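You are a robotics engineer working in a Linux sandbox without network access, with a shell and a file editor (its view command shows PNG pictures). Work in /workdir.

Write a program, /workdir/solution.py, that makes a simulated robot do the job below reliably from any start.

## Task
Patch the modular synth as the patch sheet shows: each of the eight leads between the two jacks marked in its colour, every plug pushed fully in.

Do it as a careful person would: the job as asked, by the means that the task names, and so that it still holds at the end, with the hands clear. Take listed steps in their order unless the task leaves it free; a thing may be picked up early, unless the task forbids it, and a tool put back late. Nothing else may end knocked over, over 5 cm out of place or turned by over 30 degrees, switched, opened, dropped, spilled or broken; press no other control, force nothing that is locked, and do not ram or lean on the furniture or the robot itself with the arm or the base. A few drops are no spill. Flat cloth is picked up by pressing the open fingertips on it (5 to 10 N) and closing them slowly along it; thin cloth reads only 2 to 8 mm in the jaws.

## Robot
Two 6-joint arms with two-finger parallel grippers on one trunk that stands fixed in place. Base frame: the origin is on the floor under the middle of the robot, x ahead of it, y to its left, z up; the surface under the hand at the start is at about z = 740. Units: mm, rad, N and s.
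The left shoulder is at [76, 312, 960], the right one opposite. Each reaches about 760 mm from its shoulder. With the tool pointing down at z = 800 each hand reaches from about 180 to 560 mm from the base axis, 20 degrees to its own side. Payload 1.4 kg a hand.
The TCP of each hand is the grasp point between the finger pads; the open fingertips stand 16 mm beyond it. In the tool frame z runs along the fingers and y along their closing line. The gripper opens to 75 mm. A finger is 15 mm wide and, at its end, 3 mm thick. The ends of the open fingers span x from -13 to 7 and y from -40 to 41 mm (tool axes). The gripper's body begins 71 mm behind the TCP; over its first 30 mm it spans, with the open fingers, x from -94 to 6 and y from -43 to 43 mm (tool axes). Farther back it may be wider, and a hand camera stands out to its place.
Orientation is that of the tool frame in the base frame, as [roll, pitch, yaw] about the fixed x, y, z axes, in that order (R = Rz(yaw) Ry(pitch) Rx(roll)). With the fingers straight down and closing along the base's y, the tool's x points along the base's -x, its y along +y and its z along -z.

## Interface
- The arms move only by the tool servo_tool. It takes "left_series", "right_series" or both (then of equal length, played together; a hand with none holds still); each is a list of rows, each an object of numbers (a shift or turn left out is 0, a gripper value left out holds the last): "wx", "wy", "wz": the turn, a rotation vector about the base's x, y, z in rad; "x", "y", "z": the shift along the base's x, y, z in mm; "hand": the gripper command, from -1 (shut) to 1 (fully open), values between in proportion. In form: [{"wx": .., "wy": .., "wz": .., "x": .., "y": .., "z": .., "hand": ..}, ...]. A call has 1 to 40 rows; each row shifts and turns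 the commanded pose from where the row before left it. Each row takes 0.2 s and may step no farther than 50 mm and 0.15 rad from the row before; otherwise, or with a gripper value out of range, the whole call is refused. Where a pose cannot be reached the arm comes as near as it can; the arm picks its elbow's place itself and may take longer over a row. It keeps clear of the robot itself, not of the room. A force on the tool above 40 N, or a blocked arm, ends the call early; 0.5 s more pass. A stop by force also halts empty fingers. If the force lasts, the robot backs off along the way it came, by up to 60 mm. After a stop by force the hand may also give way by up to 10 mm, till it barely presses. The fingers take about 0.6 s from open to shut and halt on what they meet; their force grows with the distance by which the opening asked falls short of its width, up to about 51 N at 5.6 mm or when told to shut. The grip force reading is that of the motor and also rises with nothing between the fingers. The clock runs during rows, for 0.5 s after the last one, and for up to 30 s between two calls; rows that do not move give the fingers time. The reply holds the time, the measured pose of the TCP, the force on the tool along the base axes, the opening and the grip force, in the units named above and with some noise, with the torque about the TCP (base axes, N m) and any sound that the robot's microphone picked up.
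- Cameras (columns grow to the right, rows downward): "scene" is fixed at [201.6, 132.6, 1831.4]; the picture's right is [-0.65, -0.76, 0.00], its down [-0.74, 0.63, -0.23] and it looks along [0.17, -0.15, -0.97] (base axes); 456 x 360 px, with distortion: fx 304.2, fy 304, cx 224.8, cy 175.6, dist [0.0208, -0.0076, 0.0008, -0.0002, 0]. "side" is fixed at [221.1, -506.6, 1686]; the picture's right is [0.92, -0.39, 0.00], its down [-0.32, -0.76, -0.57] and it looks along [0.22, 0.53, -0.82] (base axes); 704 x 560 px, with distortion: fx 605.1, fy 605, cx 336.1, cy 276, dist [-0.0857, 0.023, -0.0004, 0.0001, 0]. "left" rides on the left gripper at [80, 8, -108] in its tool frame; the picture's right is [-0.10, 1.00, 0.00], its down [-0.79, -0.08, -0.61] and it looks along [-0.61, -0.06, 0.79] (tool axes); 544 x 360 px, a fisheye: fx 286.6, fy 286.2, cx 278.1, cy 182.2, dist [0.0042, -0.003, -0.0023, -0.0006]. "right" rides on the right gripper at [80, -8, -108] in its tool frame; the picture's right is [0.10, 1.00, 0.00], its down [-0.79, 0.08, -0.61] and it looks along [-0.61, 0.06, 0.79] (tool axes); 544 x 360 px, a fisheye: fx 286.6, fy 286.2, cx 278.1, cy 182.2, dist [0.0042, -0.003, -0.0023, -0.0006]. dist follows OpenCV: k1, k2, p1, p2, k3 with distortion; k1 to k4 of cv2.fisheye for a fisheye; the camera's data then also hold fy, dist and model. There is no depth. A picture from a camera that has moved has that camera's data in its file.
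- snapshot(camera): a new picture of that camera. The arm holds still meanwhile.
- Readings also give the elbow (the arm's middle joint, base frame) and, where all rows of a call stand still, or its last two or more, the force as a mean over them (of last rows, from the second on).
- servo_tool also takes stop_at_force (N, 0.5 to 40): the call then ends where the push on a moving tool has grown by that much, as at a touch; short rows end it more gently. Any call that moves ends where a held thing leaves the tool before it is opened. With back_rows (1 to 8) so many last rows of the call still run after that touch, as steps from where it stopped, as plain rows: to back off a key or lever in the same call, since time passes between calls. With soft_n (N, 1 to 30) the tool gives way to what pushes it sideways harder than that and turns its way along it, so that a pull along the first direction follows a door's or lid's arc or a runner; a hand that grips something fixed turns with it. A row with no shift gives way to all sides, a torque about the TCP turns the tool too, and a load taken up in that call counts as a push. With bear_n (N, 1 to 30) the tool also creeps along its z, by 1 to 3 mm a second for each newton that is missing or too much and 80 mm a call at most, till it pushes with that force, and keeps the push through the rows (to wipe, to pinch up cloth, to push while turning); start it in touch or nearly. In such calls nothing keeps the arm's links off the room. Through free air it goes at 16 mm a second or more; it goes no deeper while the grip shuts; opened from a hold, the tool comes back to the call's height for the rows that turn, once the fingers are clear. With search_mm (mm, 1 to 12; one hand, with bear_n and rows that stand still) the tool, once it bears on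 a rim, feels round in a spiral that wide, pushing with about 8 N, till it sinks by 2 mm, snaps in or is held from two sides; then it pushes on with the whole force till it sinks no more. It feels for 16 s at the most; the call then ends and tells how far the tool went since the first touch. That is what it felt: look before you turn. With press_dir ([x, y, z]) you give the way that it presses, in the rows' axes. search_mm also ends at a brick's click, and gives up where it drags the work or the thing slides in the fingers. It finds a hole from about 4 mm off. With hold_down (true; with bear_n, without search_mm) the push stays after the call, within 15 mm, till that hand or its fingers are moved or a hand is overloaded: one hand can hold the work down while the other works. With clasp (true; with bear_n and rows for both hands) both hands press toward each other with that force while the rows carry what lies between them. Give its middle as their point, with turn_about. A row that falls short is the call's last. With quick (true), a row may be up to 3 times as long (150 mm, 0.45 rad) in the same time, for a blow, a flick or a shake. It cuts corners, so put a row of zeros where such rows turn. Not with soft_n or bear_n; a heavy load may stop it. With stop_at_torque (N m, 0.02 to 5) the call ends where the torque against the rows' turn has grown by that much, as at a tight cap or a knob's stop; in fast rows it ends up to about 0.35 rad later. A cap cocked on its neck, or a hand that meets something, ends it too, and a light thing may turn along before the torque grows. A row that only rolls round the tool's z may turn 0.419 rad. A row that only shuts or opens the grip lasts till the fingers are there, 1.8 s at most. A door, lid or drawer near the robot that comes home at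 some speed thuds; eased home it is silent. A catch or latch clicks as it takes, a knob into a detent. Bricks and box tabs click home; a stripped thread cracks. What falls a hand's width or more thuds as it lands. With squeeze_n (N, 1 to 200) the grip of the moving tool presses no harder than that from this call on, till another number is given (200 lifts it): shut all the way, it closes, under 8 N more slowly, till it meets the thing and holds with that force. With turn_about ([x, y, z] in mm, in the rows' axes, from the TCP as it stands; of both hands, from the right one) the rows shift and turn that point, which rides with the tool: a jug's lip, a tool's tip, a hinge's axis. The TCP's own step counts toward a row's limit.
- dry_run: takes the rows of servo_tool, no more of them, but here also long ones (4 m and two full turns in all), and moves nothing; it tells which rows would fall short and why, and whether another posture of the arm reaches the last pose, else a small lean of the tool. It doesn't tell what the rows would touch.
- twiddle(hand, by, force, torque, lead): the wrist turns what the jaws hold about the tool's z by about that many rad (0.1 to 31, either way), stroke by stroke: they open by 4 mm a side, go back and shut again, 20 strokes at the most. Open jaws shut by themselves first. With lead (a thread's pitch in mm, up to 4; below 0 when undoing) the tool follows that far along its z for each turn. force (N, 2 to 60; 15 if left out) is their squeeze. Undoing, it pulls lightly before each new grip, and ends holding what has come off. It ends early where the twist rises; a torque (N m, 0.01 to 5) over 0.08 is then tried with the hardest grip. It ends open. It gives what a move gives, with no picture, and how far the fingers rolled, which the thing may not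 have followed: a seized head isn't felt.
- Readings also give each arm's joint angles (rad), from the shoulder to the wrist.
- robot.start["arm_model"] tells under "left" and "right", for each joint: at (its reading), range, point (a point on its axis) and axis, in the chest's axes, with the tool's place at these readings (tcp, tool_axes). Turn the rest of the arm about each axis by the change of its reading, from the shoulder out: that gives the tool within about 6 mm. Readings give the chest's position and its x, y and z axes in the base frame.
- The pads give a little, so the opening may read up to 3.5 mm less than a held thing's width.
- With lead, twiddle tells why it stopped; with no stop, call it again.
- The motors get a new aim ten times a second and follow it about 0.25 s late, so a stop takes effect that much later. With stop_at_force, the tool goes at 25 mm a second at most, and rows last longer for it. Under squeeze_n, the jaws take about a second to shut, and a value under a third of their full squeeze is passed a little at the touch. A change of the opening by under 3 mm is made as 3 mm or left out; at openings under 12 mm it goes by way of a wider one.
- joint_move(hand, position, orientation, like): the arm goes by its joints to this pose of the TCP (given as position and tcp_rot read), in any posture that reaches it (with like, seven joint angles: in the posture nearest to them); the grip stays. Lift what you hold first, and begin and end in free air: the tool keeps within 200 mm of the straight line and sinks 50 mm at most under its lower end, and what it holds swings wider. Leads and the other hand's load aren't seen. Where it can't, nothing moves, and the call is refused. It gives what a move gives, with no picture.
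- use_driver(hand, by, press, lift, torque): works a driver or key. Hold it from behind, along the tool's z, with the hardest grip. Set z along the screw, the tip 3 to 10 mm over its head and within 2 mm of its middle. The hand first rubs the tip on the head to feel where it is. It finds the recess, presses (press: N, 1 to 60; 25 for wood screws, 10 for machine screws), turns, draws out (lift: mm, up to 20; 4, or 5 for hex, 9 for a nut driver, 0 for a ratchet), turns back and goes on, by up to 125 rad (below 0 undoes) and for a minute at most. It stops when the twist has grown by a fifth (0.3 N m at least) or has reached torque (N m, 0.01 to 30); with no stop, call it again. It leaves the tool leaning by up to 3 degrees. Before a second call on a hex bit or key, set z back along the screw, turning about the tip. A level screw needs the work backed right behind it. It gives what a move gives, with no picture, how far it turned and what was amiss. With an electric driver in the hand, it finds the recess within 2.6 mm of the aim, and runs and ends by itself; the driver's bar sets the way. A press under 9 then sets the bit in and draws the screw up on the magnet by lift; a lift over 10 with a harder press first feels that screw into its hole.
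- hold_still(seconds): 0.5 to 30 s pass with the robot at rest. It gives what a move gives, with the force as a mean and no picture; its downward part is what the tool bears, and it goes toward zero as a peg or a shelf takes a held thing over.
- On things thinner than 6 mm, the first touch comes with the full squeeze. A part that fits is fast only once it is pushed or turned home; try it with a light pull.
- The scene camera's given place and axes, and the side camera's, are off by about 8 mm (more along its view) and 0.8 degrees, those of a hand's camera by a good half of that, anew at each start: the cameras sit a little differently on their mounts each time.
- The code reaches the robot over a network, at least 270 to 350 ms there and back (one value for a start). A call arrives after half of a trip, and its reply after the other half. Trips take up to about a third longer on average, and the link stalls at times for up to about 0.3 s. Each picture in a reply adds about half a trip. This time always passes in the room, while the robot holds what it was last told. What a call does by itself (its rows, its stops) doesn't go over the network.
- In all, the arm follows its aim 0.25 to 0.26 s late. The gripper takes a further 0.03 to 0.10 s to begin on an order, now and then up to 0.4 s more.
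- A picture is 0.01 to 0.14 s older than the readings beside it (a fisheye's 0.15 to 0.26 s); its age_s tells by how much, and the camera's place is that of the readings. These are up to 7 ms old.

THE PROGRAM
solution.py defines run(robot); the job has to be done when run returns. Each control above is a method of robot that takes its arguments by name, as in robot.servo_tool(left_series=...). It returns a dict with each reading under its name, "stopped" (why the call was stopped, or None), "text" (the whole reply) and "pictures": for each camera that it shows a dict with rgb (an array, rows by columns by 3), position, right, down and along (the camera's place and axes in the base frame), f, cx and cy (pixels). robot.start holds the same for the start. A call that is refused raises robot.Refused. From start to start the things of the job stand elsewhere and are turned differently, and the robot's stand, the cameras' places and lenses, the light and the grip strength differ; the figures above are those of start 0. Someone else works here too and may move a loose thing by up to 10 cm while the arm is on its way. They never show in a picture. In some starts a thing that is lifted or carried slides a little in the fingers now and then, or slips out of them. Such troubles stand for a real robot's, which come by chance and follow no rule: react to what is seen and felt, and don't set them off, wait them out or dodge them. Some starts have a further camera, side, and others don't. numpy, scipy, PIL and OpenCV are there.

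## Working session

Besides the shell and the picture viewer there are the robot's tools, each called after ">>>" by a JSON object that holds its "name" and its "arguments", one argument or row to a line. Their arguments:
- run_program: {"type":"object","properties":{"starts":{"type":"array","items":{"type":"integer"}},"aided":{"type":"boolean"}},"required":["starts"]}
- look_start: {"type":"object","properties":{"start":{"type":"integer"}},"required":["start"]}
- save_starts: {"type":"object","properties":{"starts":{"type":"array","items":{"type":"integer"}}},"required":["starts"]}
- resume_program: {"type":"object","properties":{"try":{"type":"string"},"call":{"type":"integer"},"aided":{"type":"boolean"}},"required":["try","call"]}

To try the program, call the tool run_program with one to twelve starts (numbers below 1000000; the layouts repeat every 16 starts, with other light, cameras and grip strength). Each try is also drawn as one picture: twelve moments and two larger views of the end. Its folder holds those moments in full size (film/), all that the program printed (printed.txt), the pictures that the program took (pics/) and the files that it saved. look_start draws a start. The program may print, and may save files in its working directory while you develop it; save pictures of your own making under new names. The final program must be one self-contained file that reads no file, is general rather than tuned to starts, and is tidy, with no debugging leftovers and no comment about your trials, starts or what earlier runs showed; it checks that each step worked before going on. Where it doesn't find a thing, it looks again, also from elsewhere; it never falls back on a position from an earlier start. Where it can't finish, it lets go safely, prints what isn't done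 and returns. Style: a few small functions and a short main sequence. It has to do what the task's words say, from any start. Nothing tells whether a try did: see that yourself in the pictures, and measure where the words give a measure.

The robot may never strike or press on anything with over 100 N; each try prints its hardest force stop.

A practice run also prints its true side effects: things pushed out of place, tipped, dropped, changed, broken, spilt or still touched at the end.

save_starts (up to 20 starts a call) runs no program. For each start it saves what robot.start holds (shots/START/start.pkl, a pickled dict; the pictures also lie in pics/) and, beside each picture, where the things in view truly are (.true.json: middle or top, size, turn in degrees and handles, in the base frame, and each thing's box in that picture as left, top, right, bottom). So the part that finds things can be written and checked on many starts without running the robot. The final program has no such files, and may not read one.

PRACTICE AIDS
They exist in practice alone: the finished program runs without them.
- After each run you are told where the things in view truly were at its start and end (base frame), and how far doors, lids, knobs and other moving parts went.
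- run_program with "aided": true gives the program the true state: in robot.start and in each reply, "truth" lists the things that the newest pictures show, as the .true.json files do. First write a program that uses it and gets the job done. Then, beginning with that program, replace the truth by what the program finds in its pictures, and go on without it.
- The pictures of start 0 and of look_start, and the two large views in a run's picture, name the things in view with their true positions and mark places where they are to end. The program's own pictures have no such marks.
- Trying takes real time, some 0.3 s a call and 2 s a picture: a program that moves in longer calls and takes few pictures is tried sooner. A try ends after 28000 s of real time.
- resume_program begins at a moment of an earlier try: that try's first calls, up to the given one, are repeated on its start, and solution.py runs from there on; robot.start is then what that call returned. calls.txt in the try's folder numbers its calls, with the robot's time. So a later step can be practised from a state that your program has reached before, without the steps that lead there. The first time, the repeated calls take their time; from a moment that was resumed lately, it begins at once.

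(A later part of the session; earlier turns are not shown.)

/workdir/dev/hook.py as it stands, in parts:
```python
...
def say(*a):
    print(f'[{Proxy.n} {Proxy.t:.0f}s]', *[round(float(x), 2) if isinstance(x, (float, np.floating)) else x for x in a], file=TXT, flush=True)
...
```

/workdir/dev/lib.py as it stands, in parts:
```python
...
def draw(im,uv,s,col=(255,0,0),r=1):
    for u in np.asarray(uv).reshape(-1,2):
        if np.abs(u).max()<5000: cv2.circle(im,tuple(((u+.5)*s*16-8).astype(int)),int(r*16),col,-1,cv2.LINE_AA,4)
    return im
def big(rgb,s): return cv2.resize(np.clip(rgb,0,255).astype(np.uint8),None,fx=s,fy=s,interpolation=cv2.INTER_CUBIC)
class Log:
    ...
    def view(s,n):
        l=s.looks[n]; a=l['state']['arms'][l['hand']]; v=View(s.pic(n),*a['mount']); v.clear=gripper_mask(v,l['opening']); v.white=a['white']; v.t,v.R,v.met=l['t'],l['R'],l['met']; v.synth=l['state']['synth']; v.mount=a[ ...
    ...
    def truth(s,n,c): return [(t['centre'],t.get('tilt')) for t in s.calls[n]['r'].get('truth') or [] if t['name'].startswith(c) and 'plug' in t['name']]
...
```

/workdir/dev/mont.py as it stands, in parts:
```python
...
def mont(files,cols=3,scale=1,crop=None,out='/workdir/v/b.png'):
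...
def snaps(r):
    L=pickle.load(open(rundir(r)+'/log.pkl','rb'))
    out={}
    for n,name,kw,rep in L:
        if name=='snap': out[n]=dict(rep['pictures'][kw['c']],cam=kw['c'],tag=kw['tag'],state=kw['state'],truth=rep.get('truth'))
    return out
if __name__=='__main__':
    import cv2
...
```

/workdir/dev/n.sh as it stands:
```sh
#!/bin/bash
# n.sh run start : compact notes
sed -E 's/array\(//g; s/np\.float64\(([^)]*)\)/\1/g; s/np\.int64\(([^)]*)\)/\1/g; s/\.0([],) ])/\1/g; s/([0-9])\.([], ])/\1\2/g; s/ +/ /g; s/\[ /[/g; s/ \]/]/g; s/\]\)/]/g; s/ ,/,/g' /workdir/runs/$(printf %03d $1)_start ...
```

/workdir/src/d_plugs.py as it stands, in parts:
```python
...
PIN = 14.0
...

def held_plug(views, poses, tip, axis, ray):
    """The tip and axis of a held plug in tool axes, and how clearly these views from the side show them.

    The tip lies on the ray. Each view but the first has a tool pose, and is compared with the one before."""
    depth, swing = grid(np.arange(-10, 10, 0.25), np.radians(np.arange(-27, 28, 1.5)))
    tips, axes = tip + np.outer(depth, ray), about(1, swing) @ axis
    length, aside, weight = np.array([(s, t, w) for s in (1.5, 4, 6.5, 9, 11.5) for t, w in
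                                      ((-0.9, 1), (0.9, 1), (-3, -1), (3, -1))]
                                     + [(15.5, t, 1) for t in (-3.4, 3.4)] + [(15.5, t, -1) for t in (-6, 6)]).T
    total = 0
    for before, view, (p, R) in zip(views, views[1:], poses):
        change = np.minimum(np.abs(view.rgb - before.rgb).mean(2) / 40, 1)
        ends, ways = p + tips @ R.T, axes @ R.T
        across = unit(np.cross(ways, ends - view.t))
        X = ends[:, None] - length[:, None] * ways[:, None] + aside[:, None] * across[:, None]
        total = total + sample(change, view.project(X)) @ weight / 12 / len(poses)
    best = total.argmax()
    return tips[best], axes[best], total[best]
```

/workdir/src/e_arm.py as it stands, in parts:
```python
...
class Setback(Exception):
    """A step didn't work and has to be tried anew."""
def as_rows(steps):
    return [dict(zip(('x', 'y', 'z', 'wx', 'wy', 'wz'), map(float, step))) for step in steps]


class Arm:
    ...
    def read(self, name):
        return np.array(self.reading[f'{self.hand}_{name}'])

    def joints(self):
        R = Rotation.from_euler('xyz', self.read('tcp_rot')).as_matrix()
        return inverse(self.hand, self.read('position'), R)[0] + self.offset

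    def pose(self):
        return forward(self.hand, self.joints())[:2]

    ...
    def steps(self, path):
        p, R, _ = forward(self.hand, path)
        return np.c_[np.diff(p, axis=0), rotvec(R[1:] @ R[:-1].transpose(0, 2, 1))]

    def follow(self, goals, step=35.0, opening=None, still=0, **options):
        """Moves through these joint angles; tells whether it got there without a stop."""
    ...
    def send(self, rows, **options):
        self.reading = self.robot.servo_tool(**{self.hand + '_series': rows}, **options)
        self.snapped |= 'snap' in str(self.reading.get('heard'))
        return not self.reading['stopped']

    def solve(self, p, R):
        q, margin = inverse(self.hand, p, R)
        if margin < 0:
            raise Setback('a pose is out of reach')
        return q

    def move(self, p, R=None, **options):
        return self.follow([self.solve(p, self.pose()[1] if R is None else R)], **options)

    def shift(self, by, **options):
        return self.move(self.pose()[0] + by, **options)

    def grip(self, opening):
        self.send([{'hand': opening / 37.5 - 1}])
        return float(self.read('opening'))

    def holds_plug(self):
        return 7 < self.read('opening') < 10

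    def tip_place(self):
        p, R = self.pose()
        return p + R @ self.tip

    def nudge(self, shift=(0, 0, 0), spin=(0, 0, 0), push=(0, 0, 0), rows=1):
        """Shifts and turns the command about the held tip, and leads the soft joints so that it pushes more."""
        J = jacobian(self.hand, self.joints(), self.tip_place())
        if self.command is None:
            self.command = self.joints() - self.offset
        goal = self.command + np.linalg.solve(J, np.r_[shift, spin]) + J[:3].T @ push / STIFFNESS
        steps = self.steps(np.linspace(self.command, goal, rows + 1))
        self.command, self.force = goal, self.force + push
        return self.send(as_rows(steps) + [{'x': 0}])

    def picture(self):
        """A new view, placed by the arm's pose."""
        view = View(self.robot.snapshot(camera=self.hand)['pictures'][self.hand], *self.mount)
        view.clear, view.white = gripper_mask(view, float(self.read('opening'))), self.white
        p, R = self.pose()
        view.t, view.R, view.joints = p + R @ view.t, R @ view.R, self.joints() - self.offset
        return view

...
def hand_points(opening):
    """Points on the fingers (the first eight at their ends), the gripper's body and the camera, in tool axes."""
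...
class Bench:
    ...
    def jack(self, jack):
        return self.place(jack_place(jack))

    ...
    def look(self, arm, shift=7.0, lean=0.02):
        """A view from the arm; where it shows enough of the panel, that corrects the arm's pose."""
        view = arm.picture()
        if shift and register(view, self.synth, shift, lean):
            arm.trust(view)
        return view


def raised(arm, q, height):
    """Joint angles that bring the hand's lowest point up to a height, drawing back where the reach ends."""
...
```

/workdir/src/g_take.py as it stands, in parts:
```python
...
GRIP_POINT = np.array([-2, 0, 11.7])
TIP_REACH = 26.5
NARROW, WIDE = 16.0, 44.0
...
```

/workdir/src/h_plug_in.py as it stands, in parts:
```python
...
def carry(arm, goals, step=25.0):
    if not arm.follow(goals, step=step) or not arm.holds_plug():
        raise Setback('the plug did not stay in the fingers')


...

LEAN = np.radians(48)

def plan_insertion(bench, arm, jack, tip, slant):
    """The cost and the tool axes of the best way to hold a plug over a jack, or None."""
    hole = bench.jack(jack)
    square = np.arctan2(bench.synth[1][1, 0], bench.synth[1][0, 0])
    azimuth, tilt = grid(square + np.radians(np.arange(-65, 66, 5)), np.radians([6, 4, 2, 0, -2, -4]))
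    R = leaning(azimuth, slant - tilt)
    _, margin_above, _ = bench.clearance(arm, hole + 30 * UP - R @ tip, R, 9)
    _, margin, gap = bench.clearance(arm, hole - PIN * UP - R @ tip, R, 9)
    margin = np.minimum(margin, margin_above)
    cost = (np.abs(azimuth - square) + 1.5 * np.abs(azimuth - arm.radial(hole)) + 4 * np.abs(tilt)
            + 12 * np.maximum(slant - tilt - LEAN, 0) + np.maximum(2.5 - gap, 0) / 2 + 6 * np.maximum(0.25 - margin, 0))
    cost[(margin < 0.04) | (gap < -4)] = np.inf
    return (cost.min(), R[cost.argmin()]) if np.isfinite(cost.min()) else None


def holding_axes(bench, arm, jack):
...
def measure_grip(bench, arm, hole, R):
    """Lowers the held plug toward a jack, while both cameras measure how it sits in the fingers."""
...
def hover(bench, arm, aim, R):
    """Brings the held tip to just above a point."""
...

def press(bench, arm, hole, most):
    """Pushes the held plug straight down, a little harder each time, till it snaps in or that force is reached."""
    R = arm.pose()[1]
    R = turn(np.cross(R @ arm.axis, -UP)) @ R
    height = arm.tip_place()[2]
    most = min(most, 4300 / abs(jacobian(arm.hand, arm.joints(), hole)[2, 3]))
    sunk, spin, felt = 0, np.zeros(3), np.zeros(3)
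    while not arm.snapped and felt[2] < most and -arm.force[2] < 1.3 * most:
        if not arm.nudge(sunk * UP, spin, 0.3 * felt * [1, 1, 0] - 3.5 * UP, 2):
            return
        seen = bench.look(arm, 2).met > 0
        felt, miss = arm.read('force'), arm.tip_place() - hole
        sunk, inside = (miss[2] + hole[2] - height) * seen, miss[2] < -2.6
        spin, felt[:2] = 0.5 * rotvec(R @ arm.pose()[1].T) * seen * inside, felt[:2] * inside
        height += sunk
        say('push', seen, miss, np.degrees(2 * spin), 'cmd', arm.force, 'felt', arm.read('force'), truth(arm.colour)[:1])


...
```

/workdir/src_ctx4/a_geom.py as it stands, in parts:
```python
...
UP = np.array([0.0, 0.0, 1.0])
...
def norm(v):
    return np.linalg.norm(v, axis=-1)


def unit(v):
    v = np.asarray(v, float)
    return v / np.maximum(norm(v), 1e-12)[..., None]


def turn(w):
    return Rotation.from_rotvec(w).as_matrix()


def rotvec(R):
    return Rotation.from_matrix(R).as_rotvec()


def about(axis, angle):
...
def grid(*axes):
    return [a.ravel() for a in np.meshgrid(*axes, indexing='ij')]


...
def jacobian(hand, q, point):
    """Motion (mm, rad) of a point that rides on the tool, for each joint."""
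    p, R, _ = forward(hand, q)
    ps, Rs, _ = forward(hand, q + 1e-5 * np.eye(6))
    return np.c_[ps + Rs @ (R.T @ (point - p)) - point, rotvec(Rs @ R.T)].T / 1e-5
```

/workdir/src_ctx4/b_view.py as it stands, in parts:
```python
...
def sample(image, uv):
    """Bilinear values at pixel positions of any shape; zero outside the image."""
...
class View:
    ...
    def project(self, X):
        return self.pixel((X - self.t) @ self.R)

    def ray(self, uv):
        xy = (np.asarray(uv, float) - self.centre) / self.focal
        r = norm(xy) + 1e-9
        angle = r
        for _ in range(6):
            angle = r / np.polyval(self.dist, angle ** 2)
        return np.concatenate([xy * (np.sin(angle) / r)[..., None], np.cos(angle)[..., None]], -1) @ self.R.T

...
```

View /workdir/runs/020_start0/film.png

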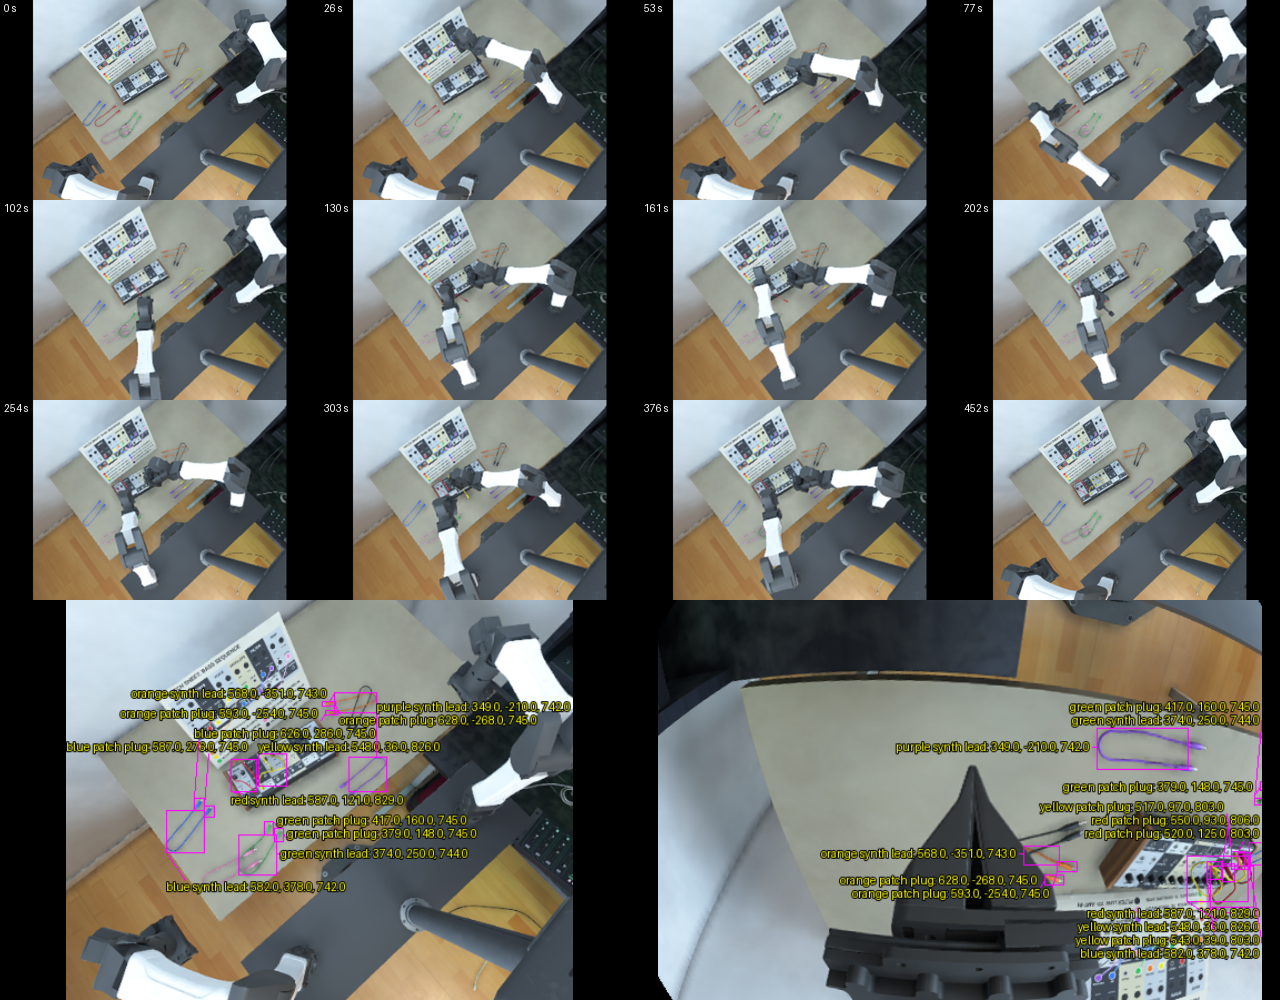

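```bash
cd /workdir/dev; cat > t30.py <<'E'
from lib import *
L=Log('20:0')
for n in list(range(86,97))+list(range(285,296)):
    c=L.calls[n]; r=c['r']; l=L.looks.get(n)
    print(n,c['name'],r.get('left_position'),r.get('left_force'),r.get('left_opening'),(l['met'],l['moved']) if l else np.sum([[w.get(k,0) for k in 'xyz'] for w in c['kw']['left_series']],0))
ims=[]
for k,n,kw in L.recs:
    if k=='grip':
        side=[m for m in L.looks if n-11<m<=n and L.looks[m]['hand']!=kw['hand']]
        for m in side:
            v=L.view(m); u=v.project(kw['hole']+[0,0,35]).astype(int)
            ims.append(big(v.rgb[u[1]-45:u[1]+45,u[0]-45:u[0]+45][::-1,::-1],3))
mont(ims,4)
E
python t30.py
```

```text
86 snapshot None None None (0, array([-0.,  0.,  0.]))
87 servo_tool [536.5, 101.0, 808.5] [3.5, -0.7, 5.8] 8.3 [ 59.46 -23.54  43.69]
88 servo_tool [538.5, 99.9, 811.1] [5.5, -1.8, -0.2] 8.3 [17.28 -6.88 17.82]
89 servo_tool [534.5, 102.1, 806.9] [0.7, -0.2, 3.1] 16.3 [0 0 0]
90 servo_tool [544.2, 98.6, 809.1] [-2.6, 0.4, 3.8] 16.3 [10.38 -4.22  8.08]
91 snapshot None None None (np.int64(202), array([-3.86,  1.11, -3.28]))
92 servo_tool [542.2, 100.2, 810.9] [1.9, -1.0, 0.4] 16.3 [ 4.55 -1.75  9.11]
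93 servo_tool [541.7, 99.7, 811.1] [4.9, -2.1, 0.1] 8.3 [0 0 0]
94 snapshot None None None (np.int64(205), array([-0.92,  0.44, -1.63]))
95 servo_tool [541.1, 99.8, 810.3] [-0.2, -0.3, 1.4] 8.3 [-3.84  1.54 -4.17]
96 snapshot None None None (np.int64(205), array([ 0.55, -0.11,  0.78]))
285 snapshot None None None (np.int64(153), array([ 0.45, -1.28,  1.77]))
286 servo_tool [506.8, 102.6, 810.0] [2.9, -1.2, 6.5] 8.5 [ 52.03 -21.88  38.13]
287 servo_tool [508.8, 101.9, 812.4] [3.8, -0.3, 0.0] 8.5 [16.91 -7.15 16.87]
288 servo_tool [500.9, 105.2, 804.9] [0.7, -0.2, 1.6] 15.6 [0 0 0]
289 servo_tool [503.9, 105.7, 808.4] [-3.6, 1.2, 1.2] 15.6 [ 6.8  -1.39  7.84]
290 snapshot None None None (np.int64(185), array([ -7.87,   3.47, -10.98]))
291 servo_tool [510.9, 101.2, 819.6] [-0.2, 0.1, -1.7] 15.6 [11.66 -5.18 15.35]
292 servo_tool [511.2, 101.0, 819.9] [-0.3, -0.1, -0.4] 8.3 [0 0 0]
293 snapshot None None None (np.int64(202), array([-0.14,  1.07, -0.81]))
294 servo_tool [510.9, 101.8, 819.1] [-3.0, 1.4, -0.3] 8.3 [-3.98  1.71 -3.86]
295 snapshot None None None (np.int64(202), array([ 0.21, -0.73,  0.55]))
```

View /workdir/v/b.png

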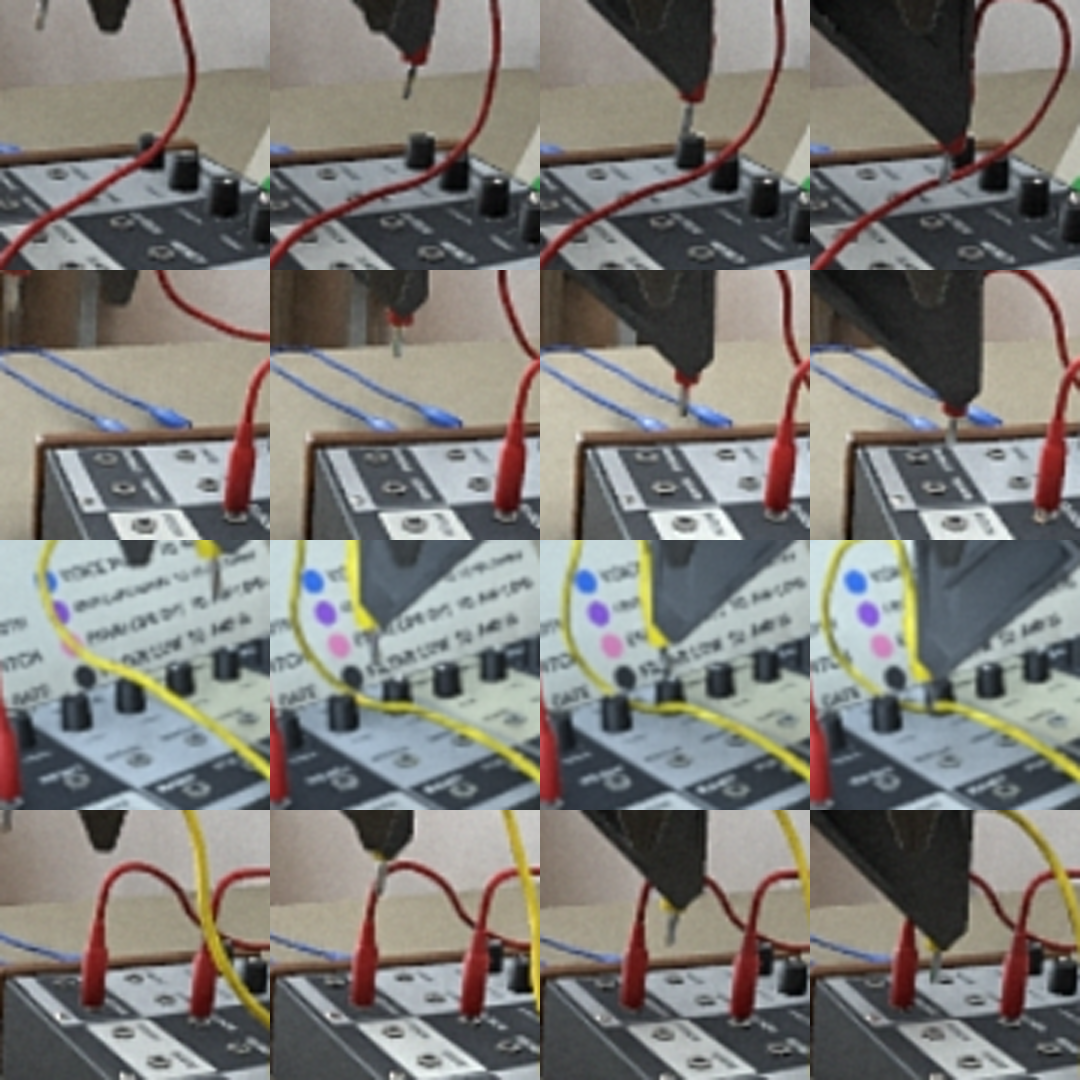

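```bash
cd /workdir/dev; cat > t31.py <<'E'
from lib import *
def cases(run):
    L=Log(run)
    for k,n,kw in L.recs:
        if k!='grip': continue
        ms=[m for m in L.looks if n-11<m<=n]
        side=[L.view(m) for m in ms if L.looks[m]['hand']!=kw['hand']]; own=[L.view(m) for m in ms if L.looks[m]['hand']==kw['hand']]
        if len(own)!=3 or len(side)!=4: continue
        mount=own[0].mount; poses=[(v.t-v.R@mount[1].T@mount[0],v.R@mount[1].T) for v in own]
        T=[t for m in ms[-2:] for t in L.truth(m,kw['colour']) if norm(np.subtract(t[0],kw['hole']+[0,0,39]))<20]
        later=[t for m in L.snaps if n<m<n+60 for t in L.truth(m,kw['colour']) if t[0][2]<811 and norm(np.subtract(t[0],kw['hole'])[:2])<15]
        yield dict(kw,side=side,own=own,mount=mount,poses=poses,T=T,later=later,n=n,run=run)
def fit(views, poses, tip, axis, ray, level=30, neutral=0.4, show=None):
    depth, swing = grid(np.arange(-10, 10, 0.25), np.radians(np.arange(-27, 28, 1.0)))
    tips, axes = tip + np.outer(depth, ray), about(1, swing) @ axis
    length, aside, weight = np.array([(s, t, w) for s in (1, 3, 5, 7, 9, 11) for t, w in ((-1, 1), (1, 1), (-2.7, -1), (2.7, -1))]
        + [(s, k*t, w) for s in (15.5,17,20,24,28,32) for t,w in ((3.5,1),(5.5,-1)) for k in (-1,1)]).T
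    total = 0
    for i,(p, R) in enumerate(poses,1):
        view=views[i]
        change = np.minimum(np.min([np.abs(view.rgb - b.rgb).mean(2) for b in views[:i]],0) / level, 1)-neutral
        for finger in np.swapaxes(hand_points(9)[:64].reshape(-1,2,4,3),0,1):
            cv2.fillConvexPoly(change, cv2.convexHull((16*view.project(p+finger.reshape(-1,3)@R.T)).astype(np.int32)), 0, cv2.LINE_8, 4)
        if show is not None: show.append(change)
        ends, ways = p + tips @ R.T, axes @ R.T
        across = unit(np.cross(ways, ends - view.t))
        X = ends[:, None] - length[:, None] * ways[:, None] + aside[:, None] * across[:, None]
        total = total + sample(change, view.project(X)) @ weight / 12 / len(poses)
    best = total.argmax()
    return tips[best], axes[best], total[best]
if __name__=='__main__':
  ims=[]
  for run in sys.argv[1:]:
    for c in cases(run):
        p,R=c['poses'][-1]; ah=unit(R[:,2]*[1,1,0]); ray=unit(c['tip']-c['mount'][0]); sh=[]
        out=[]
        for name,(tip,axis,q) in (('prior',(c['tip'],c['axis0'],0)),('old',held_plug(c['side'],c['poses'],c['tip'],c['axis0'],ray)),('new',fit(c['side'],c['poses'],c['tip'],c['axis0'],ray,show=sh))):
            cen=p+R@(tip-23*axis)-c['hole']
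            e=cen-(np.array(c['T'][-1][0])-np.r_[np.mean([t[0] for t in c['later']],0)[:2],794.]) if c['T'] and c['later'] else np.full(3,np.nan)
            out.append(f"{name} d{(tip-c['tip'])@ray:5.1f} tilt{np.degrees(-(R@axis)@ah):5.1f} err{e@ah:5.1f},{e[2]:4.1f} q{q:4.2f}")
        print(run,c['n'],c['colour'],' | '.join(out),'T',[t[1] for t in c['T']],'lat %.1f'%np.degrees(R[2,1]))
        for v,ch,(p,R) in zip(c['side'][1:],sh,c['poses']):
            u=v.project(p+R@(tip-10*axis)).astype(int); im=big(np.dstack([(ch+.4)*255]*3),6); draw(im,v.project(p+(tip-np.outer([0,7,14],axis))@R.T),6)
            ims.append(im[6*(u[1]-20):6*(u[1]+20),6*(u[0]-16):6*(u[0]+16)][::-1,::-1])
  mont(ims[:24],6)
E
python t31.py 20:0
```

```text
20:0 63 red prior d  0.0 tilt  4.1 err -4.1, 1.7 q0.00 | old d  2.5 tilt  8.6 err  0.1, 0.9 q0.53 | new d  2.5 tilt  8.1 err -0.1, 1.0 q0.86 T [5, 5] lat -0.1
20:0 151 red prior d  0.0 tilt  5.8 err -1.2, 0.9 q0.00 | old d  3.3 tilt  1.3 err  0.2, 0.2 q0.46 | new d  3.3 tilt  1.8 err  0.4, 0.1 q0.50 T [2, 2] lat -0.2
20:0 204 yellow prior d  0.0 tilt  3.8 err -6.8, 2.1 q0.00 | old d  5.5 tilt  8.3 err  0.2, 0.4 q0.42 | new d  5.5 tilt  9.8 err  0.8, 0.3 q0.69 T [6, 6] lat 0.2
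20:0 260 yellow prior d  0.0 tilt -0.3 err  1.6, 1.5 q0.00 | old d -3.3 tilt  7.2 err  1.4, 2.2 q0.52 | new d -3.5 tilt 11.6 err  3.0, 1.9 q0.47 T [2, 2] lat 0.2
```

View /workdir/v/b.png

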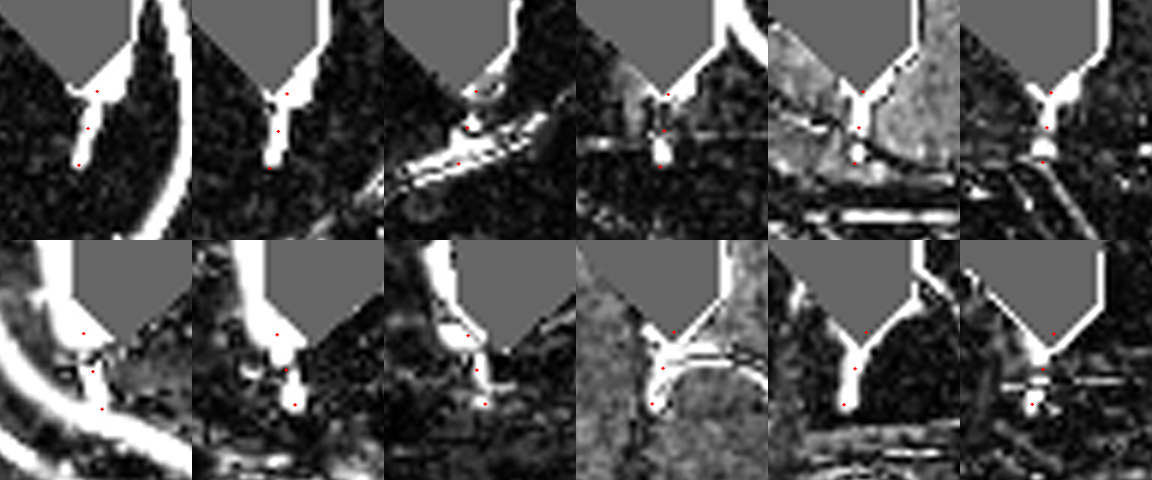

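```bash
cd /workdir; cat > dev/ed.py <<'E'
def sub(f,a,b):
    f='/workdir/src/'+f; s=open(f).read(); assert s.count(a)==1,(f,a,s.count(a)); open(f,'w').write(s.replace(a,b))
def cut(f,a,b,new):
    f='/workdir/src/'+f; s=open(f).read(); i=s.index(a); j=s.index(b,i) if b else len(s); open(f,'w').write(s[:i]+new+s[j:])
E
cd dev; python - <<'E'
from ed import *
cut('d_plugs.py','def held_plug',None,'''def held_plug(views, poses, tip, axis, ray):
    """The tip and axis of a held plug in tool axes, and how clearly these views from the side show its pin.

    The tip lies on the ray. Each view but the first has a tool pose, and is compared with those before it."""
    depth, swing = grid(np.arange(-10, 10, 0.25), np.radians(np.arange(-27, 28, 1.5)))
    tips, axes = tip + np.outer(depth, ray), about(1, swing) @ axis
    length, aside = grid([1, 3, 5, 7, 9, 11], [-2.7, -1, 1, 2.7])
    images = [view.rgb / view.rgb.mean() for view in views]
    total = -0.25 * (swing / 0.35) ** 2
    for i, (view, (p, R)) in enumerate(zip(views[1:], poses), 1):
        window = np.ix_(*[np.clip(np.arange(-60, 60) + int(c), 0, size - 1)
                          for c, size in zip(view.project(p + R @ tip)[::-1], view.grey.shape)])
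        change = np.min([np.abs(images[i] - np.median(images[i][window] / (earlier[window] + 1e-3)) * earlier).mean(2)
                         for earlier in images[:i]], axis=0)
        change = np.minimum(change / 0.25, 1) - 0.4
        for finger in np.swapaxes(hand_points(9)[:64].reshape(-1, 2, 4, 3), 0, 1):
            hull = cv2.convexHull(view.project(p + finger.reshape(-1, 3) @ R.T).round().astype(np.int32))
            cv2.polylines(cv2.fillConvexPoly(change, hull, 0), [hull], True, 0, 2)
        ends, ways = p + tips @ R.T, axes @ R.T
        across = unit(np.cross(ways, ends - view.t))
        X = ends[:, None] - length[:, None] * ways[:, None] + aside[:, None] * across[:, None]
        total = total + sample(change, view.project(X)) @ np.sign(2 - np.abs(aside)) / 12 / len(poses)
    best = total.argmax()
    return tips[best], axes[best], total[best]
''')
sub('e_arm.py','''    def picture(self):''','''    def relax(self):
        """Takes back what the nudges have led the joints by."""
        for rows in (5, 2, 1):
            if self.command is not None:
                last, self.command = self.command, self.joints() - self.offset
                self.send(as_rows(self.steps(np.linspace(last, self.command, rows + 1))))
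        self.command, self.force = None, np.zeros(3)

    def picture(self):''')
sub('e_arm.py','''        return not self.reading['stopped']''','''        if self.reading['stopped']:
            self.command = None
        return not self.reading['stopped']''')
cut('h_plug_in.py','def press(',None,'''def press(bench, arm, hole, most, depth=np.inf):
    """Pushes the held plug straight down, harder each time, till it snaps in or that force or depth is reached."""
    most = min(most, 4300 / abs(jacobian(arm.hand, arm.joints(), hole)[2, 3]))
    heights, felt = [arm.tip_place()[2]] * 2, np.zeros(3)
    while not arm.snapped and felt[2] < most and -arm.force[2] < 1.3 * most and heights[-1] > hole[2] - depth:
        if not arm.nudge((heights[-1] - heights[-2]) * UP, 0.3 * felt * [1, 1, 0] - 4.5 * UP, 2):
            break
        seen = not arm.snapped and bench.look(arm, 2).met
        heights.append(arm.tip_place()[2] if seen else heights[-1])
        felt = arm.read('force') * (1 if heights[-1] < hole[2] - 2.6 else UP)
        say('push', seen, arm.tip_place() - hole, 'cmd', arm.force, 'felt', arm.read('force'), [t for t in truth(arm.colour) if norm(t[0] - hole) < 30])
    arm.relax()
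    return hole[2] - heights[-1]


def find_hole(bench, arm, hole, R):
    """Sets the tip on the jack and pushes; where it doesn't sink in, tries a little to one side."""
    arm.snapped = False
    for ahead, aside in ((0.5, 0), (2, 0), (-1, 0), (0.5, 1.2), (0.5, -1.2), (3.5, 0), (-2.5, 0)):
        aim = hole + ahead * unit(R[:, 2] * [1, 1, 0]) + aside * R[:, 1]
        hover(bench, arm, aim, R)
        arm.nudge((aim - arm.tip_place()) * [0.7, 0.7, 1], rows=2)
        depth = press(bench, arm, hole, 10, 5.5)
        if depth > 3.5 or arm.snapped:
            return depth
    raise Setback('the hole was not found')


def upright_hold(bench, arm, jack):
    """The most upright hold on a plug in a jack, where the wrist is strongest: tool axes and tip, or None."""
    for slant in np.radians([20, 26, 32, 38, 44, 50]):
        tip = GRIP_POINT + [3, 0, -2] + (TIP_REACH + 1.5) * np.array([np.sin(slant), 0, np.cos(slant)])
        plan = plan_insertion(bench, arm, jack, tip, slant)
        if plan:
            say('upright', np.degrees(slant))
            return plan[1], tip


def press_home(bench, arm, jack, depth):
    """With the open fingers beside a plug that is partly in: takes it anew and presses till it snaps."""
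    hole = bench.jack(jack)
    R, arm.tip = upright_hold(bench, arm, jack)
    for higher in (0, 3):
        goal = hole + (higher - depth) * UP - R @ arm.tip
        p, now = arm.pose()
        way = turn(np.outer([0.25, 0.5, 0.75, 1], rotvec(R @ now.T))) @ now
        arm.follow([arm.solve(*pose) for pose in zip(np.linspace(p, goal, 5)[1:], way)], step=8, still=1)
        for _ in range(3):
            bench.look(arm)
            say('regrip', arm.pose()[0] - goal)
            if norm(arm.pose()[0] - goal) < 1.5:
                break
            arm.move(goal, R, step=4, still=1)
        arm.grip(0)
        if arm.holds_plug():
            depth = min(press(bench, arm, hole, 32) + higher, PIN - 3)
        arm.grip(NARROW)
        if arm.snapped:
            return


def insert(bench, arm, jack, colour):
    hole = bench.jack(jack)
    R = holding_axes(bench, arm, jack)
    before = hole + 70 * UP - 40 * unit(R[:, 2] * [1, 1, 0]) - R @ arm.tip
    carry(arm, [raised(arm, arm.joints(), 850), arm.solve(before, R)], 20)
    measure_grip(bench, arm, hole, R)
    depth = find_hole(bench, arm, hole, holding_axes(bench, arm, jack))
    arm.grip(NARROW)
    try:
        if not arm.snapped:
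            press_home(bench, arm, jack, depth)
    finally:
        bench.plugged[jack] = colour
        arm.shift(-45 * arm.pose()[1][:, 2], step=12)
    if arm.snapped:
        bench.seated.add(jack)
''')
sub('e_arm.py','''def nudge(self, shift=(0, 0, 0), spin=(0, 0, 0), push=(0, 0, 0), rows=1):
        """Shifts and turns the command about the held tip, and leads the soft joints so that it pushes more."""''','''def nudge(self, shift, push=(0, 0, 0), rows=1):
        """Shifts the command, and leads the soft joints so that the held tip pushes that much more."""''')
sub('e_arm.py','np.r_[shift, spin]','np.r_[shift, 0, 0, 0]')
sub('h_plug_in.py','LEAN = np.radians(48)','LEAN = np.radians(54)')
sub('h_plug_in.py','+ 4 * np.abs(tilt)\n            + 12 *','+ 10 * np.abs(tilt)\n            + 16 *')
E
python t31.py 20:0 | cut -c1-100; cd ..; echo "LIMIT = 8" > dev/x0.py; dev/mk.sh dev/x0.py
```

```text
20:0 63 red prior d  0.0 tilt  4.1 err -4.1, 1.7 q0.00 | old d  2.7 tilt  5.6 err -0.8, 1.0 q0.51 | 
20:0 151 red prior d  0.0 tilt  5.8 err -1.2, 0.9 q0.00 | old d  3.0 tilt  2.8 err  0.5, 0.2 q0.45 |
20:0 204 yellow prior d  0.0 tilt  3.8 err -6.8, 2.1 q0.00 | old d  5.8 tilt  6.8 err -0.1, 0.4 q0.4
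20:0 260 yellow prior d  0.0 tilt -0.3 err  1.6, 1.5 q0.00 | old d -2.5 tilt -0.3 err -0.8, 2.1 q0.4
```

>>> {"name": "run_program", "arguments": {
  "starts": [0,1,2,3],
  "aided": true
}}

```text
start 0: the program ran to its end; ended at 1686 s after 1076 calls; force stops 0; side effects: none; picture: runs/021_start0/film.png
truly, at the start (base frame, mm): red synth lead middle [517.0, 327.0, 742.0]; red patch plug middle [497.0, 227.0, 745.0], turned -174.0 degrees; red patch plug middle [537.0, 226.0, 745.0], turned -9.0 degrees; orange synth lead middle [568.0, -351.0, 743.0]; orange patch plug middle [593.0, -254.0, 745.0], turned 154.0 degrees; orange patch plug middle [628.0, -268.0, 745.0], turned 154.0 degrees; yellow synth lead middle [360.0, -310.0, 743.0]; yellow patch plug middle [340.0, -208.0, 745.0], turned -125.0 degrees; yellow patch plug middle [378.0, -211.0, 745.0], turned -178.0 degrees; green synth lead middle [374.0, 250.0, 744.0]; green patch plug middle [379.0, 148.0, 745.0], turned -155.0 degrees; green patch plug middle [417.0, 160.0, 745.0], turned 19.0 degrees; blue synth lead middle [582.0, 378.0, 742.0]; blue patch plug middle [587.0, 276.0, 745.0], turned 2.0 degrees; blue patch plug middle [626.0, 286.0, 745.0], turned -5.0 degrees; purple synth lead middle [349.0, -211.0, 742.0]
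truly, at the end (base frame, mm): red synth lead middle [591.0, 123.0, 824.0]; red patch plug middle [520.0, 125.0, 803.0], turned 158.0 degrees; red patch plug middle [550.0, 93.0, 803.0], turned 156.0 degrees; orange synth lead middle [585.0, 83.0, 842.0]; orange patch plug middle [539.0, 11.0, 803.0], turned 34.0 degrees; orange patch plug middle [524.0, 152.0, 803.0], turned -10.0 degrees; yellow synth lead middle [580.0, 72.0, 858.0]; yellow patch plug middle [517.0, 97.0, 803.0], turned 26.0 degrees; yellow patch plug middle [543.0, 39.0, 804.0], turned 46.0 degrees; green synth lead middle [548.0, 18.0, 826.0]; green patch plug middle [513.0, 70.0, 803.0], turned 161.0 degrees; green patch plug middle [536.0, -16.0, 803.0], turned 148.0 degrees; blue synth lead middle [531.0, -46.0, 822.0]; blue patch plug middle [529.0, -71.0, 803.0], turned 142.0 degrees; blue patch plug middle [506.0, 16.0, 803.0], turned 26.0 degrees; purple synth lead middle [531.0, -77.0, 811.0]
11 plugs in

start 1: the program ran to its end; ended at 2475 s after 1826 calls; force stops 0; side effects: none; picture: runs/021_start1/film.png
truly, at the start (base frame, mm): red synth lead middle [487.0, 323.0, 742.0]; red patch plug middle [499.0, 222.0, 745.0], turned -156.0 degrees; red patch plug middle [537.0, 234.0, 745.0], turned 9.0 degrees; orange synth lead middle [574.0, -416.0, 742.0]; orange patch plug middle [586.0, -314.0, 745.0], turned 171.0 degrees; orange patch plug middle [624.0, -326.0, 745.0], turned -153.0 degrees; yellow synth lead middle [315.0, -401.0, 742.0]; yellow patch plug middle [339.0, -302.0, 745.0], turned 161.0 degrees; yellow patch plug middle [376.0, -319.0, 745.0], turned -131.0 degrees; green synth lead middle [412.0, 207.0, 742.0]; green patch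 plug middle [378.0, 108.0, 745.0], turned 5.0 degrees; green patch plug middle [417.0, 113.0, 745.0], turned -167.0 degrees; blue synth lead middle [644.0, 313.0, 742.0]; blue patch plug middle [586.0, 228.0, 745.0], turned -36.0 degrees; blue patch plug middle [622.0, 213.0, 745.0], turned -43.0 degrees; purple synth lead middle [424.0, -318.0, 742.0]
truly, at the end (base frame, mm): red synth lead middle [554.0, 83.0, 811.0]; red patch plug middle [540.0, 36.0, 803.0], turned 132.0 degrees; red patch plug middle [468.0, 57.0, 760.0], turned 0.0 degrees; orange synth lead middle [515.0, -6.0, 802.0]; orange patch plug middle [528.0, -46.0, 803.0], turned 22.0 degrees; orange patch plug middle [411.0, 88.0, 745.0], turned -113.0 degrees; yellow synth lead middle [569.0, 4.0, 831.0]; yellow patch plug middle [532.0, -18.0, 803.0], turned 24.0 degrees; yellow patch plug middle [506.0, 41.0, 803.0], turned -155.0 degrees; green synth lead middle [518.0, -26.0, 892.0]; green patch plug middle [525.0, -73.0, 803.0], turned 149.0 degrees; green patch plug middle [502.0, 14.0, 803.0], turned 176.0 degrees; blue synth lead middle [356.0, 27.0, 749.0]; blue patch plug middle [378.0, -99.0, 747.0], turned -78.0 degrees; blue patch plug middle [388.0, 144.0, 746.0], turned -161.0 degrees; purple synth lead middle [558.0, -113.0, 819.0]
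solution.py:1040: RuntimeWarning: invalid value encountered in arccos
  say('side', (tip - arm.tip) @ unit(tip - arm.mount[0]), np.degrees(np.arctan2(axis[0], axis[2]) - arm.slant()), clarity, 'tilt', np.degrees(np.arccos(-(R @ axis)[2])), truth(arm.colour))
12 plugs in

start 2: the program ran to its end; ended at 1628 s after 1071 calls; force stops 1, the hardest at 40 N; side effects: none; picture: runs/021_start2/film.png
truly, at the start (base frame, mm): red synth lead middle [486.0, 377.0, 742.0]; red patch plug middle [500.0, 275.0, 745.0], turned -154.0 degrees; red patch plug middle [538.0, 289.0, 745.0], turned 10.0 degrees; orange synth lead middle [588.0, -379.0, 743.0]; orange patch plug middle [585.0, -278.0, 745.0], turned 174.0 degrees; orange patch plug middle [623.0, -281.0, 745.0], turned 172.0 degrees; yellow synth lead middle [346.0, -294.0, 742.0]; yellow patch plug middle [339.0, -192.0, 745.0], turned -179.0 degrees; yellow patch plug middle [379.0, -197.0, 745.0], turned -143.0 degrees; green synth lead middle [335.0, 237.0, 742.0]; green patch plug middle [332.0, 135.0, 745.0], turned -13.0 degrees; green patch plug middle [371.0, 142.0, 745.0], turned -158.0 degrees; blue synth lead middle [663.0, 370.0, 742.0]; blue patch plug middle [605.0, 286.0, 745.0], turned -36.0 degrees; blue patch plug middle [641.0, 270.0, 745.0], turned -43.0 degrees; purple synth lead middle [408.0, -317.0, 742.0]
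truly, at the end (base frame, mm): red synth lead middle [535.0, 116.0, 808.0]; red patch plug middle [424.0, 165.0, 751.0], turned 23.0 degrees; red patch plug middle [538.0, 98.0, 803.0], turned 159.0 degrees; orange synth lead middle [537.0, 56.0, 824.0]; orange patch plug middle [534.0, 15.0, 803.0], turned 22.0 degrees; orange patch plug middle [502.0, 154.0, 801.0], turned 48.0 degrees; yellow synth lead middle [515.0, 52.0, 819.0]; yellow patch plug middle [536.0, 43.0, 803.0], turned 34.0 degrees; yellow patch plug middle [505.0, 99.0, 803.0], turned -171.0 degrees; green synth lead middle [545.0, 6.0, 816.0]; green patch plug middle [427.0, 36.0, 755.0], turned 69.0 degrees; green patch plug middle [533.0, -12.0, 803.0], turned 146.0 degrees; blue synth lead middle [389.0, 51.0, 744.0]; blue patch plug middle [394.0, -54.0, 746.0], turned -39.0 degrees; blue patch plug middle [381.0, -18.0, 746.0], turned -112.0 degrees; purple synth lead middle [563.0, -43.0, 850.0]
solution.py:1040: RuntimeWarning: invalid value encountered in arccos
  say('side', (tip - arm.tip) @ unit(tip - arm.mount[0]), np.degrees(np.arctan2(axis[0], axis[2]) - arm.slant()), clarity, 'tilt', np.degrees(np.arccos(-(R @ axis)[2])), truth(arm.colour))
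10 plugs in

start 3: the program ran to its end; ended at 1863 s after 1202 calls; force stops 1, the hardest at 42 N; side effects: none; picture: runs/021_start3/film.png
truly, at the start (base frame, mm): red synth lead middle [546.0, 420.0, 743.0]; red patch plug middle [515.0, 321.0, 745.0], turned 173.0 degrees; red patch plug middle [556.0, 320.0, 745.0], turned -49.0 degrees; orange synth lead middle [602.0, -328.0, 742.0]; orange patch plug middle [587.0, -228.0, 745.0], turned 177.0 degrees; orange patch plug middle [626.0, -228.0, 745.0], turned 177.0 degrees; yellow synth lead middle [391.0, -196.0, 742.0]; yellow patch plug middle [388.0, -93.0, 745.0], turned 179.0 degrees; yellow patch plug middle [427.0, -100.0, 745.0], turned -145.0 degrees; green synth lead middle [371.0, 277.0, 742.0]; green patch plug middle [334.0, 182.0, 745.0], turned -21.0 degrees; green patch plug middle [373.0, 174.0, 745.0], turned 178.0 degrees; blue synth lead middle [595.0, 388.0, 744.0]; blue patch plug middle [585.0, 287.0, 745.0], turned -175.0 degrees; blue patch plug middle [625.0, 289.0, 745.0], turned -174.0 degrees; purple synth lead middle [324.0, -172.0, 742.0]
truly, at the end (base frame, mm): red synth lead middle [525.0, 104.0, 806.0]; red patch plug middle [533.0, 137.0, 803.0], turned 153.0 degrees; red patch plug middle [404.0, 46.0, 751.0], turned -14.0 degrees; orange synth lead middle [497.0, 74.0, 801.0]; orange patch plug middle [528.0, 54.0, 803.0], turned 35.0 degrees; orange patch plug middle [416.0, 107.0, 745.0], turned 141.0 degrees; yellow synth lead middle [550.0, 116.0, 834.0]; yellow patch plug middle [530.0, 82.0, 803.0], turned 50.0 degrees; yellow patch plug middle [499.0, 138.0, 803.0], turned -100.0 degrees; green synth lead middle [566.0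, 60.0, 845.0]; green patch plug middle [497.0, 111.0, 803.0], turned 92.0 degrees; green patch plug middle [527.0, 27.0, 803.0], turned 149.0 degrees; blue synth lead middle [518.0, 58.0, 829.0]; blue patch plug middle [494.0, 56.0, 804.0], turned 166.0 degrees; blue patch plug middle [524.0, -27.0, 812.0], turned -115.0 degrees; purple synth lead middle [398.0, 97.0, 755.0]
10 plugs in
```

```bash
cd /workdir; cat > dev/s.sh <<'E'
#!/bin/bash
# s.sh run start : main events only
/workdir/dev/n.sh $1 $2 | grep -E "take |DONE|SETBACK|STOP|relocate|end real|Error|File|heard [^s]" | sed -E 's/^\[([0-9]+) [0-9]+s\]/\1/; s/SETBACK/!!/; s/DONE [a-z]+ \(.*\) /ok /; s/take //; s/\(([01]), ([0-9]+)\)/\1.\2/; s/ True//' | cut -c1-110 | tr '\n' ';' ; echo
E
chmod +x dev/s.sh; for s in 0 1 2 3; do dev/s.sh 21 $s; echo; done
```

```text
36 red left 1.2;100 ok;105 red left 0.1;162 ok;165 yellow right 1.4;221 ok;226 yellow left 0.2;287 ok;290 orange right 1.5;355 ok;360 orange left 0.0;490 !! orange the hole was not found;499 orange left 0.0;559 ok;562 green left 1.6;622 ok;649 green right 0.3;711 ok;714 blue left 1.8;775 ok;780 blue right 0.5;844 ok;847 purple right 1.9;916 ok;921 purple right 0.7;933 !! purple the plug was missed;939 purple right 0.7;950 !! purple the plug was missed;956 !! purple no plug can be reached;958 relocate black right;977 relocate black left;1000 relocate black left;1025 relocate black left;1046 pink right 1.11;1051 !! pink the plug is no longer there;1054 pink right 1.11;1059 !! pink the plug is no longer there;1062 pink right 1.11;1067 !! pink the plug is no longer there;1070 pink left 1.11;1074 !! pink the plug is no longer there;1076 end real 2968.48;

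36 red left 1.2;102 ok;107 red right 0.1;158 ok False;161 yellow right 1.4;221 ok;226 yellow left 0.2;316 ok;319 orange right 1.5;395 ok;400 relocate orange right;421 relocate orange left;443 relocate orange left;463 green left 1.6;560 ok;565 green left 0.3;691 ok;694 relocate blue left;717 blue left 1.8;746 !! blue the plug cannot be brought to the jack as it is held;753 relocate blue right;795 relocate blue left;819 purple right 1.9;986 ok;991 purple right 0.7;1117 !! purple the hole was not found;1126 purple right 0.7;1187 ok;1190 black right 1.10;1249 ok;1276 black right 0.8;1287 !! black the plug was missed;1293 black right 0.8;1303 !! black the plug was missed;1309 black right 0.8;1478 ok;1481 pink left 1.11;1605 ok;1610 pink right 0.6;1635 !! pink the plug or the panel is not to be seen;1644 pink right 0.6;1784 !! pink the hole was not found;1793 pink left 0.6;1819 !! pink the plug or the panel is not to be seen;1826 end real 4372.61;

36 red left 1.2;101 ok;106 !! red no plug can be reached;131 !! red no plug can be reached;135 !! red no plug can be reached;137 yellow right 1.4;204 ok;209 yellow right 0.2;309 STOP stopped in row 3 (right hand): the force on the tool passed its limit at 40 N (the readings are from ;311 ok;336 orange right 1.5;395 ok;422 relocate orange left;464 orange left 0.0;540 STOP stopped in row 3 (left hand): the held thing left the tool; the commanded pose is now the measured on;570 ok False;573 green left 1.6;632 ok;637 green right 0.3;647 !! green the plug was missed;653 green left 0.3;665 !! green the plug was missed;669 green left 0.3;681 !! green the plug was missed;684 relocate blue left;690 !! blue the plug is no longer there;693 relocate blue left;699 !! blue the plug is no longer there;702 relocate blue left;723 relocate blue right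;765 purple right 1.9;824 ok;829 purple right 0.7;890 ok;893 black right 1.10;953 ok;980 black right 0.8;1042 ok;1045 pink left 1.11;1049 !! pink the plug is no longer there;1051 relocate pink left;1055 !! pink the plug is no longer there;1057 relocate pink left;1061 !! pink the plug is no longer there;1063 pink right 1.11;1068 !! pink the plug is no longer there;1071 end real 2727.12;

36 red left 1.2;95 ok;100 !! red no plug can be reached;104 !! red no plug can be reached;108 !! red no plug can be reached;111 yellow right 1.4;172 ok;177 yellow left 0.2;240 ok;243 orange right 1.5;303 ok;308 orange left 0.0;392 ok False;395 green left 1.6;456 ok;461 green left 0.3;524 ok;527 relocate blue left;546 blue right 1.8;656 ok False;661 blue left 0.5;673 STOP stopped in row 1 (left hand): the force on the tool passed its limit at 42 N (the readings are from a;673 !! blue the plug was missed;680 blue left 0.5;802 ok;805 relocate purple left;828 relocate purple right;850 purple right 1.9;854 !! purple the plug is no longer there;856 purple right 1.9;866 !! purple the plug was missed;868 black right 1.10;934 ok;979 !! black the lead was not found;1023 !! black the lead was not found;1067 !! black the lead was not found;1107 !! pink the lead was not found;1147 !! pink the lead was not found;1170 relocate pink left;1174 !! pink the plug is no longer there;1196 pink left 1.11;1200 !! pink the plug is no longer there;1202 end real 3087.23;
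```

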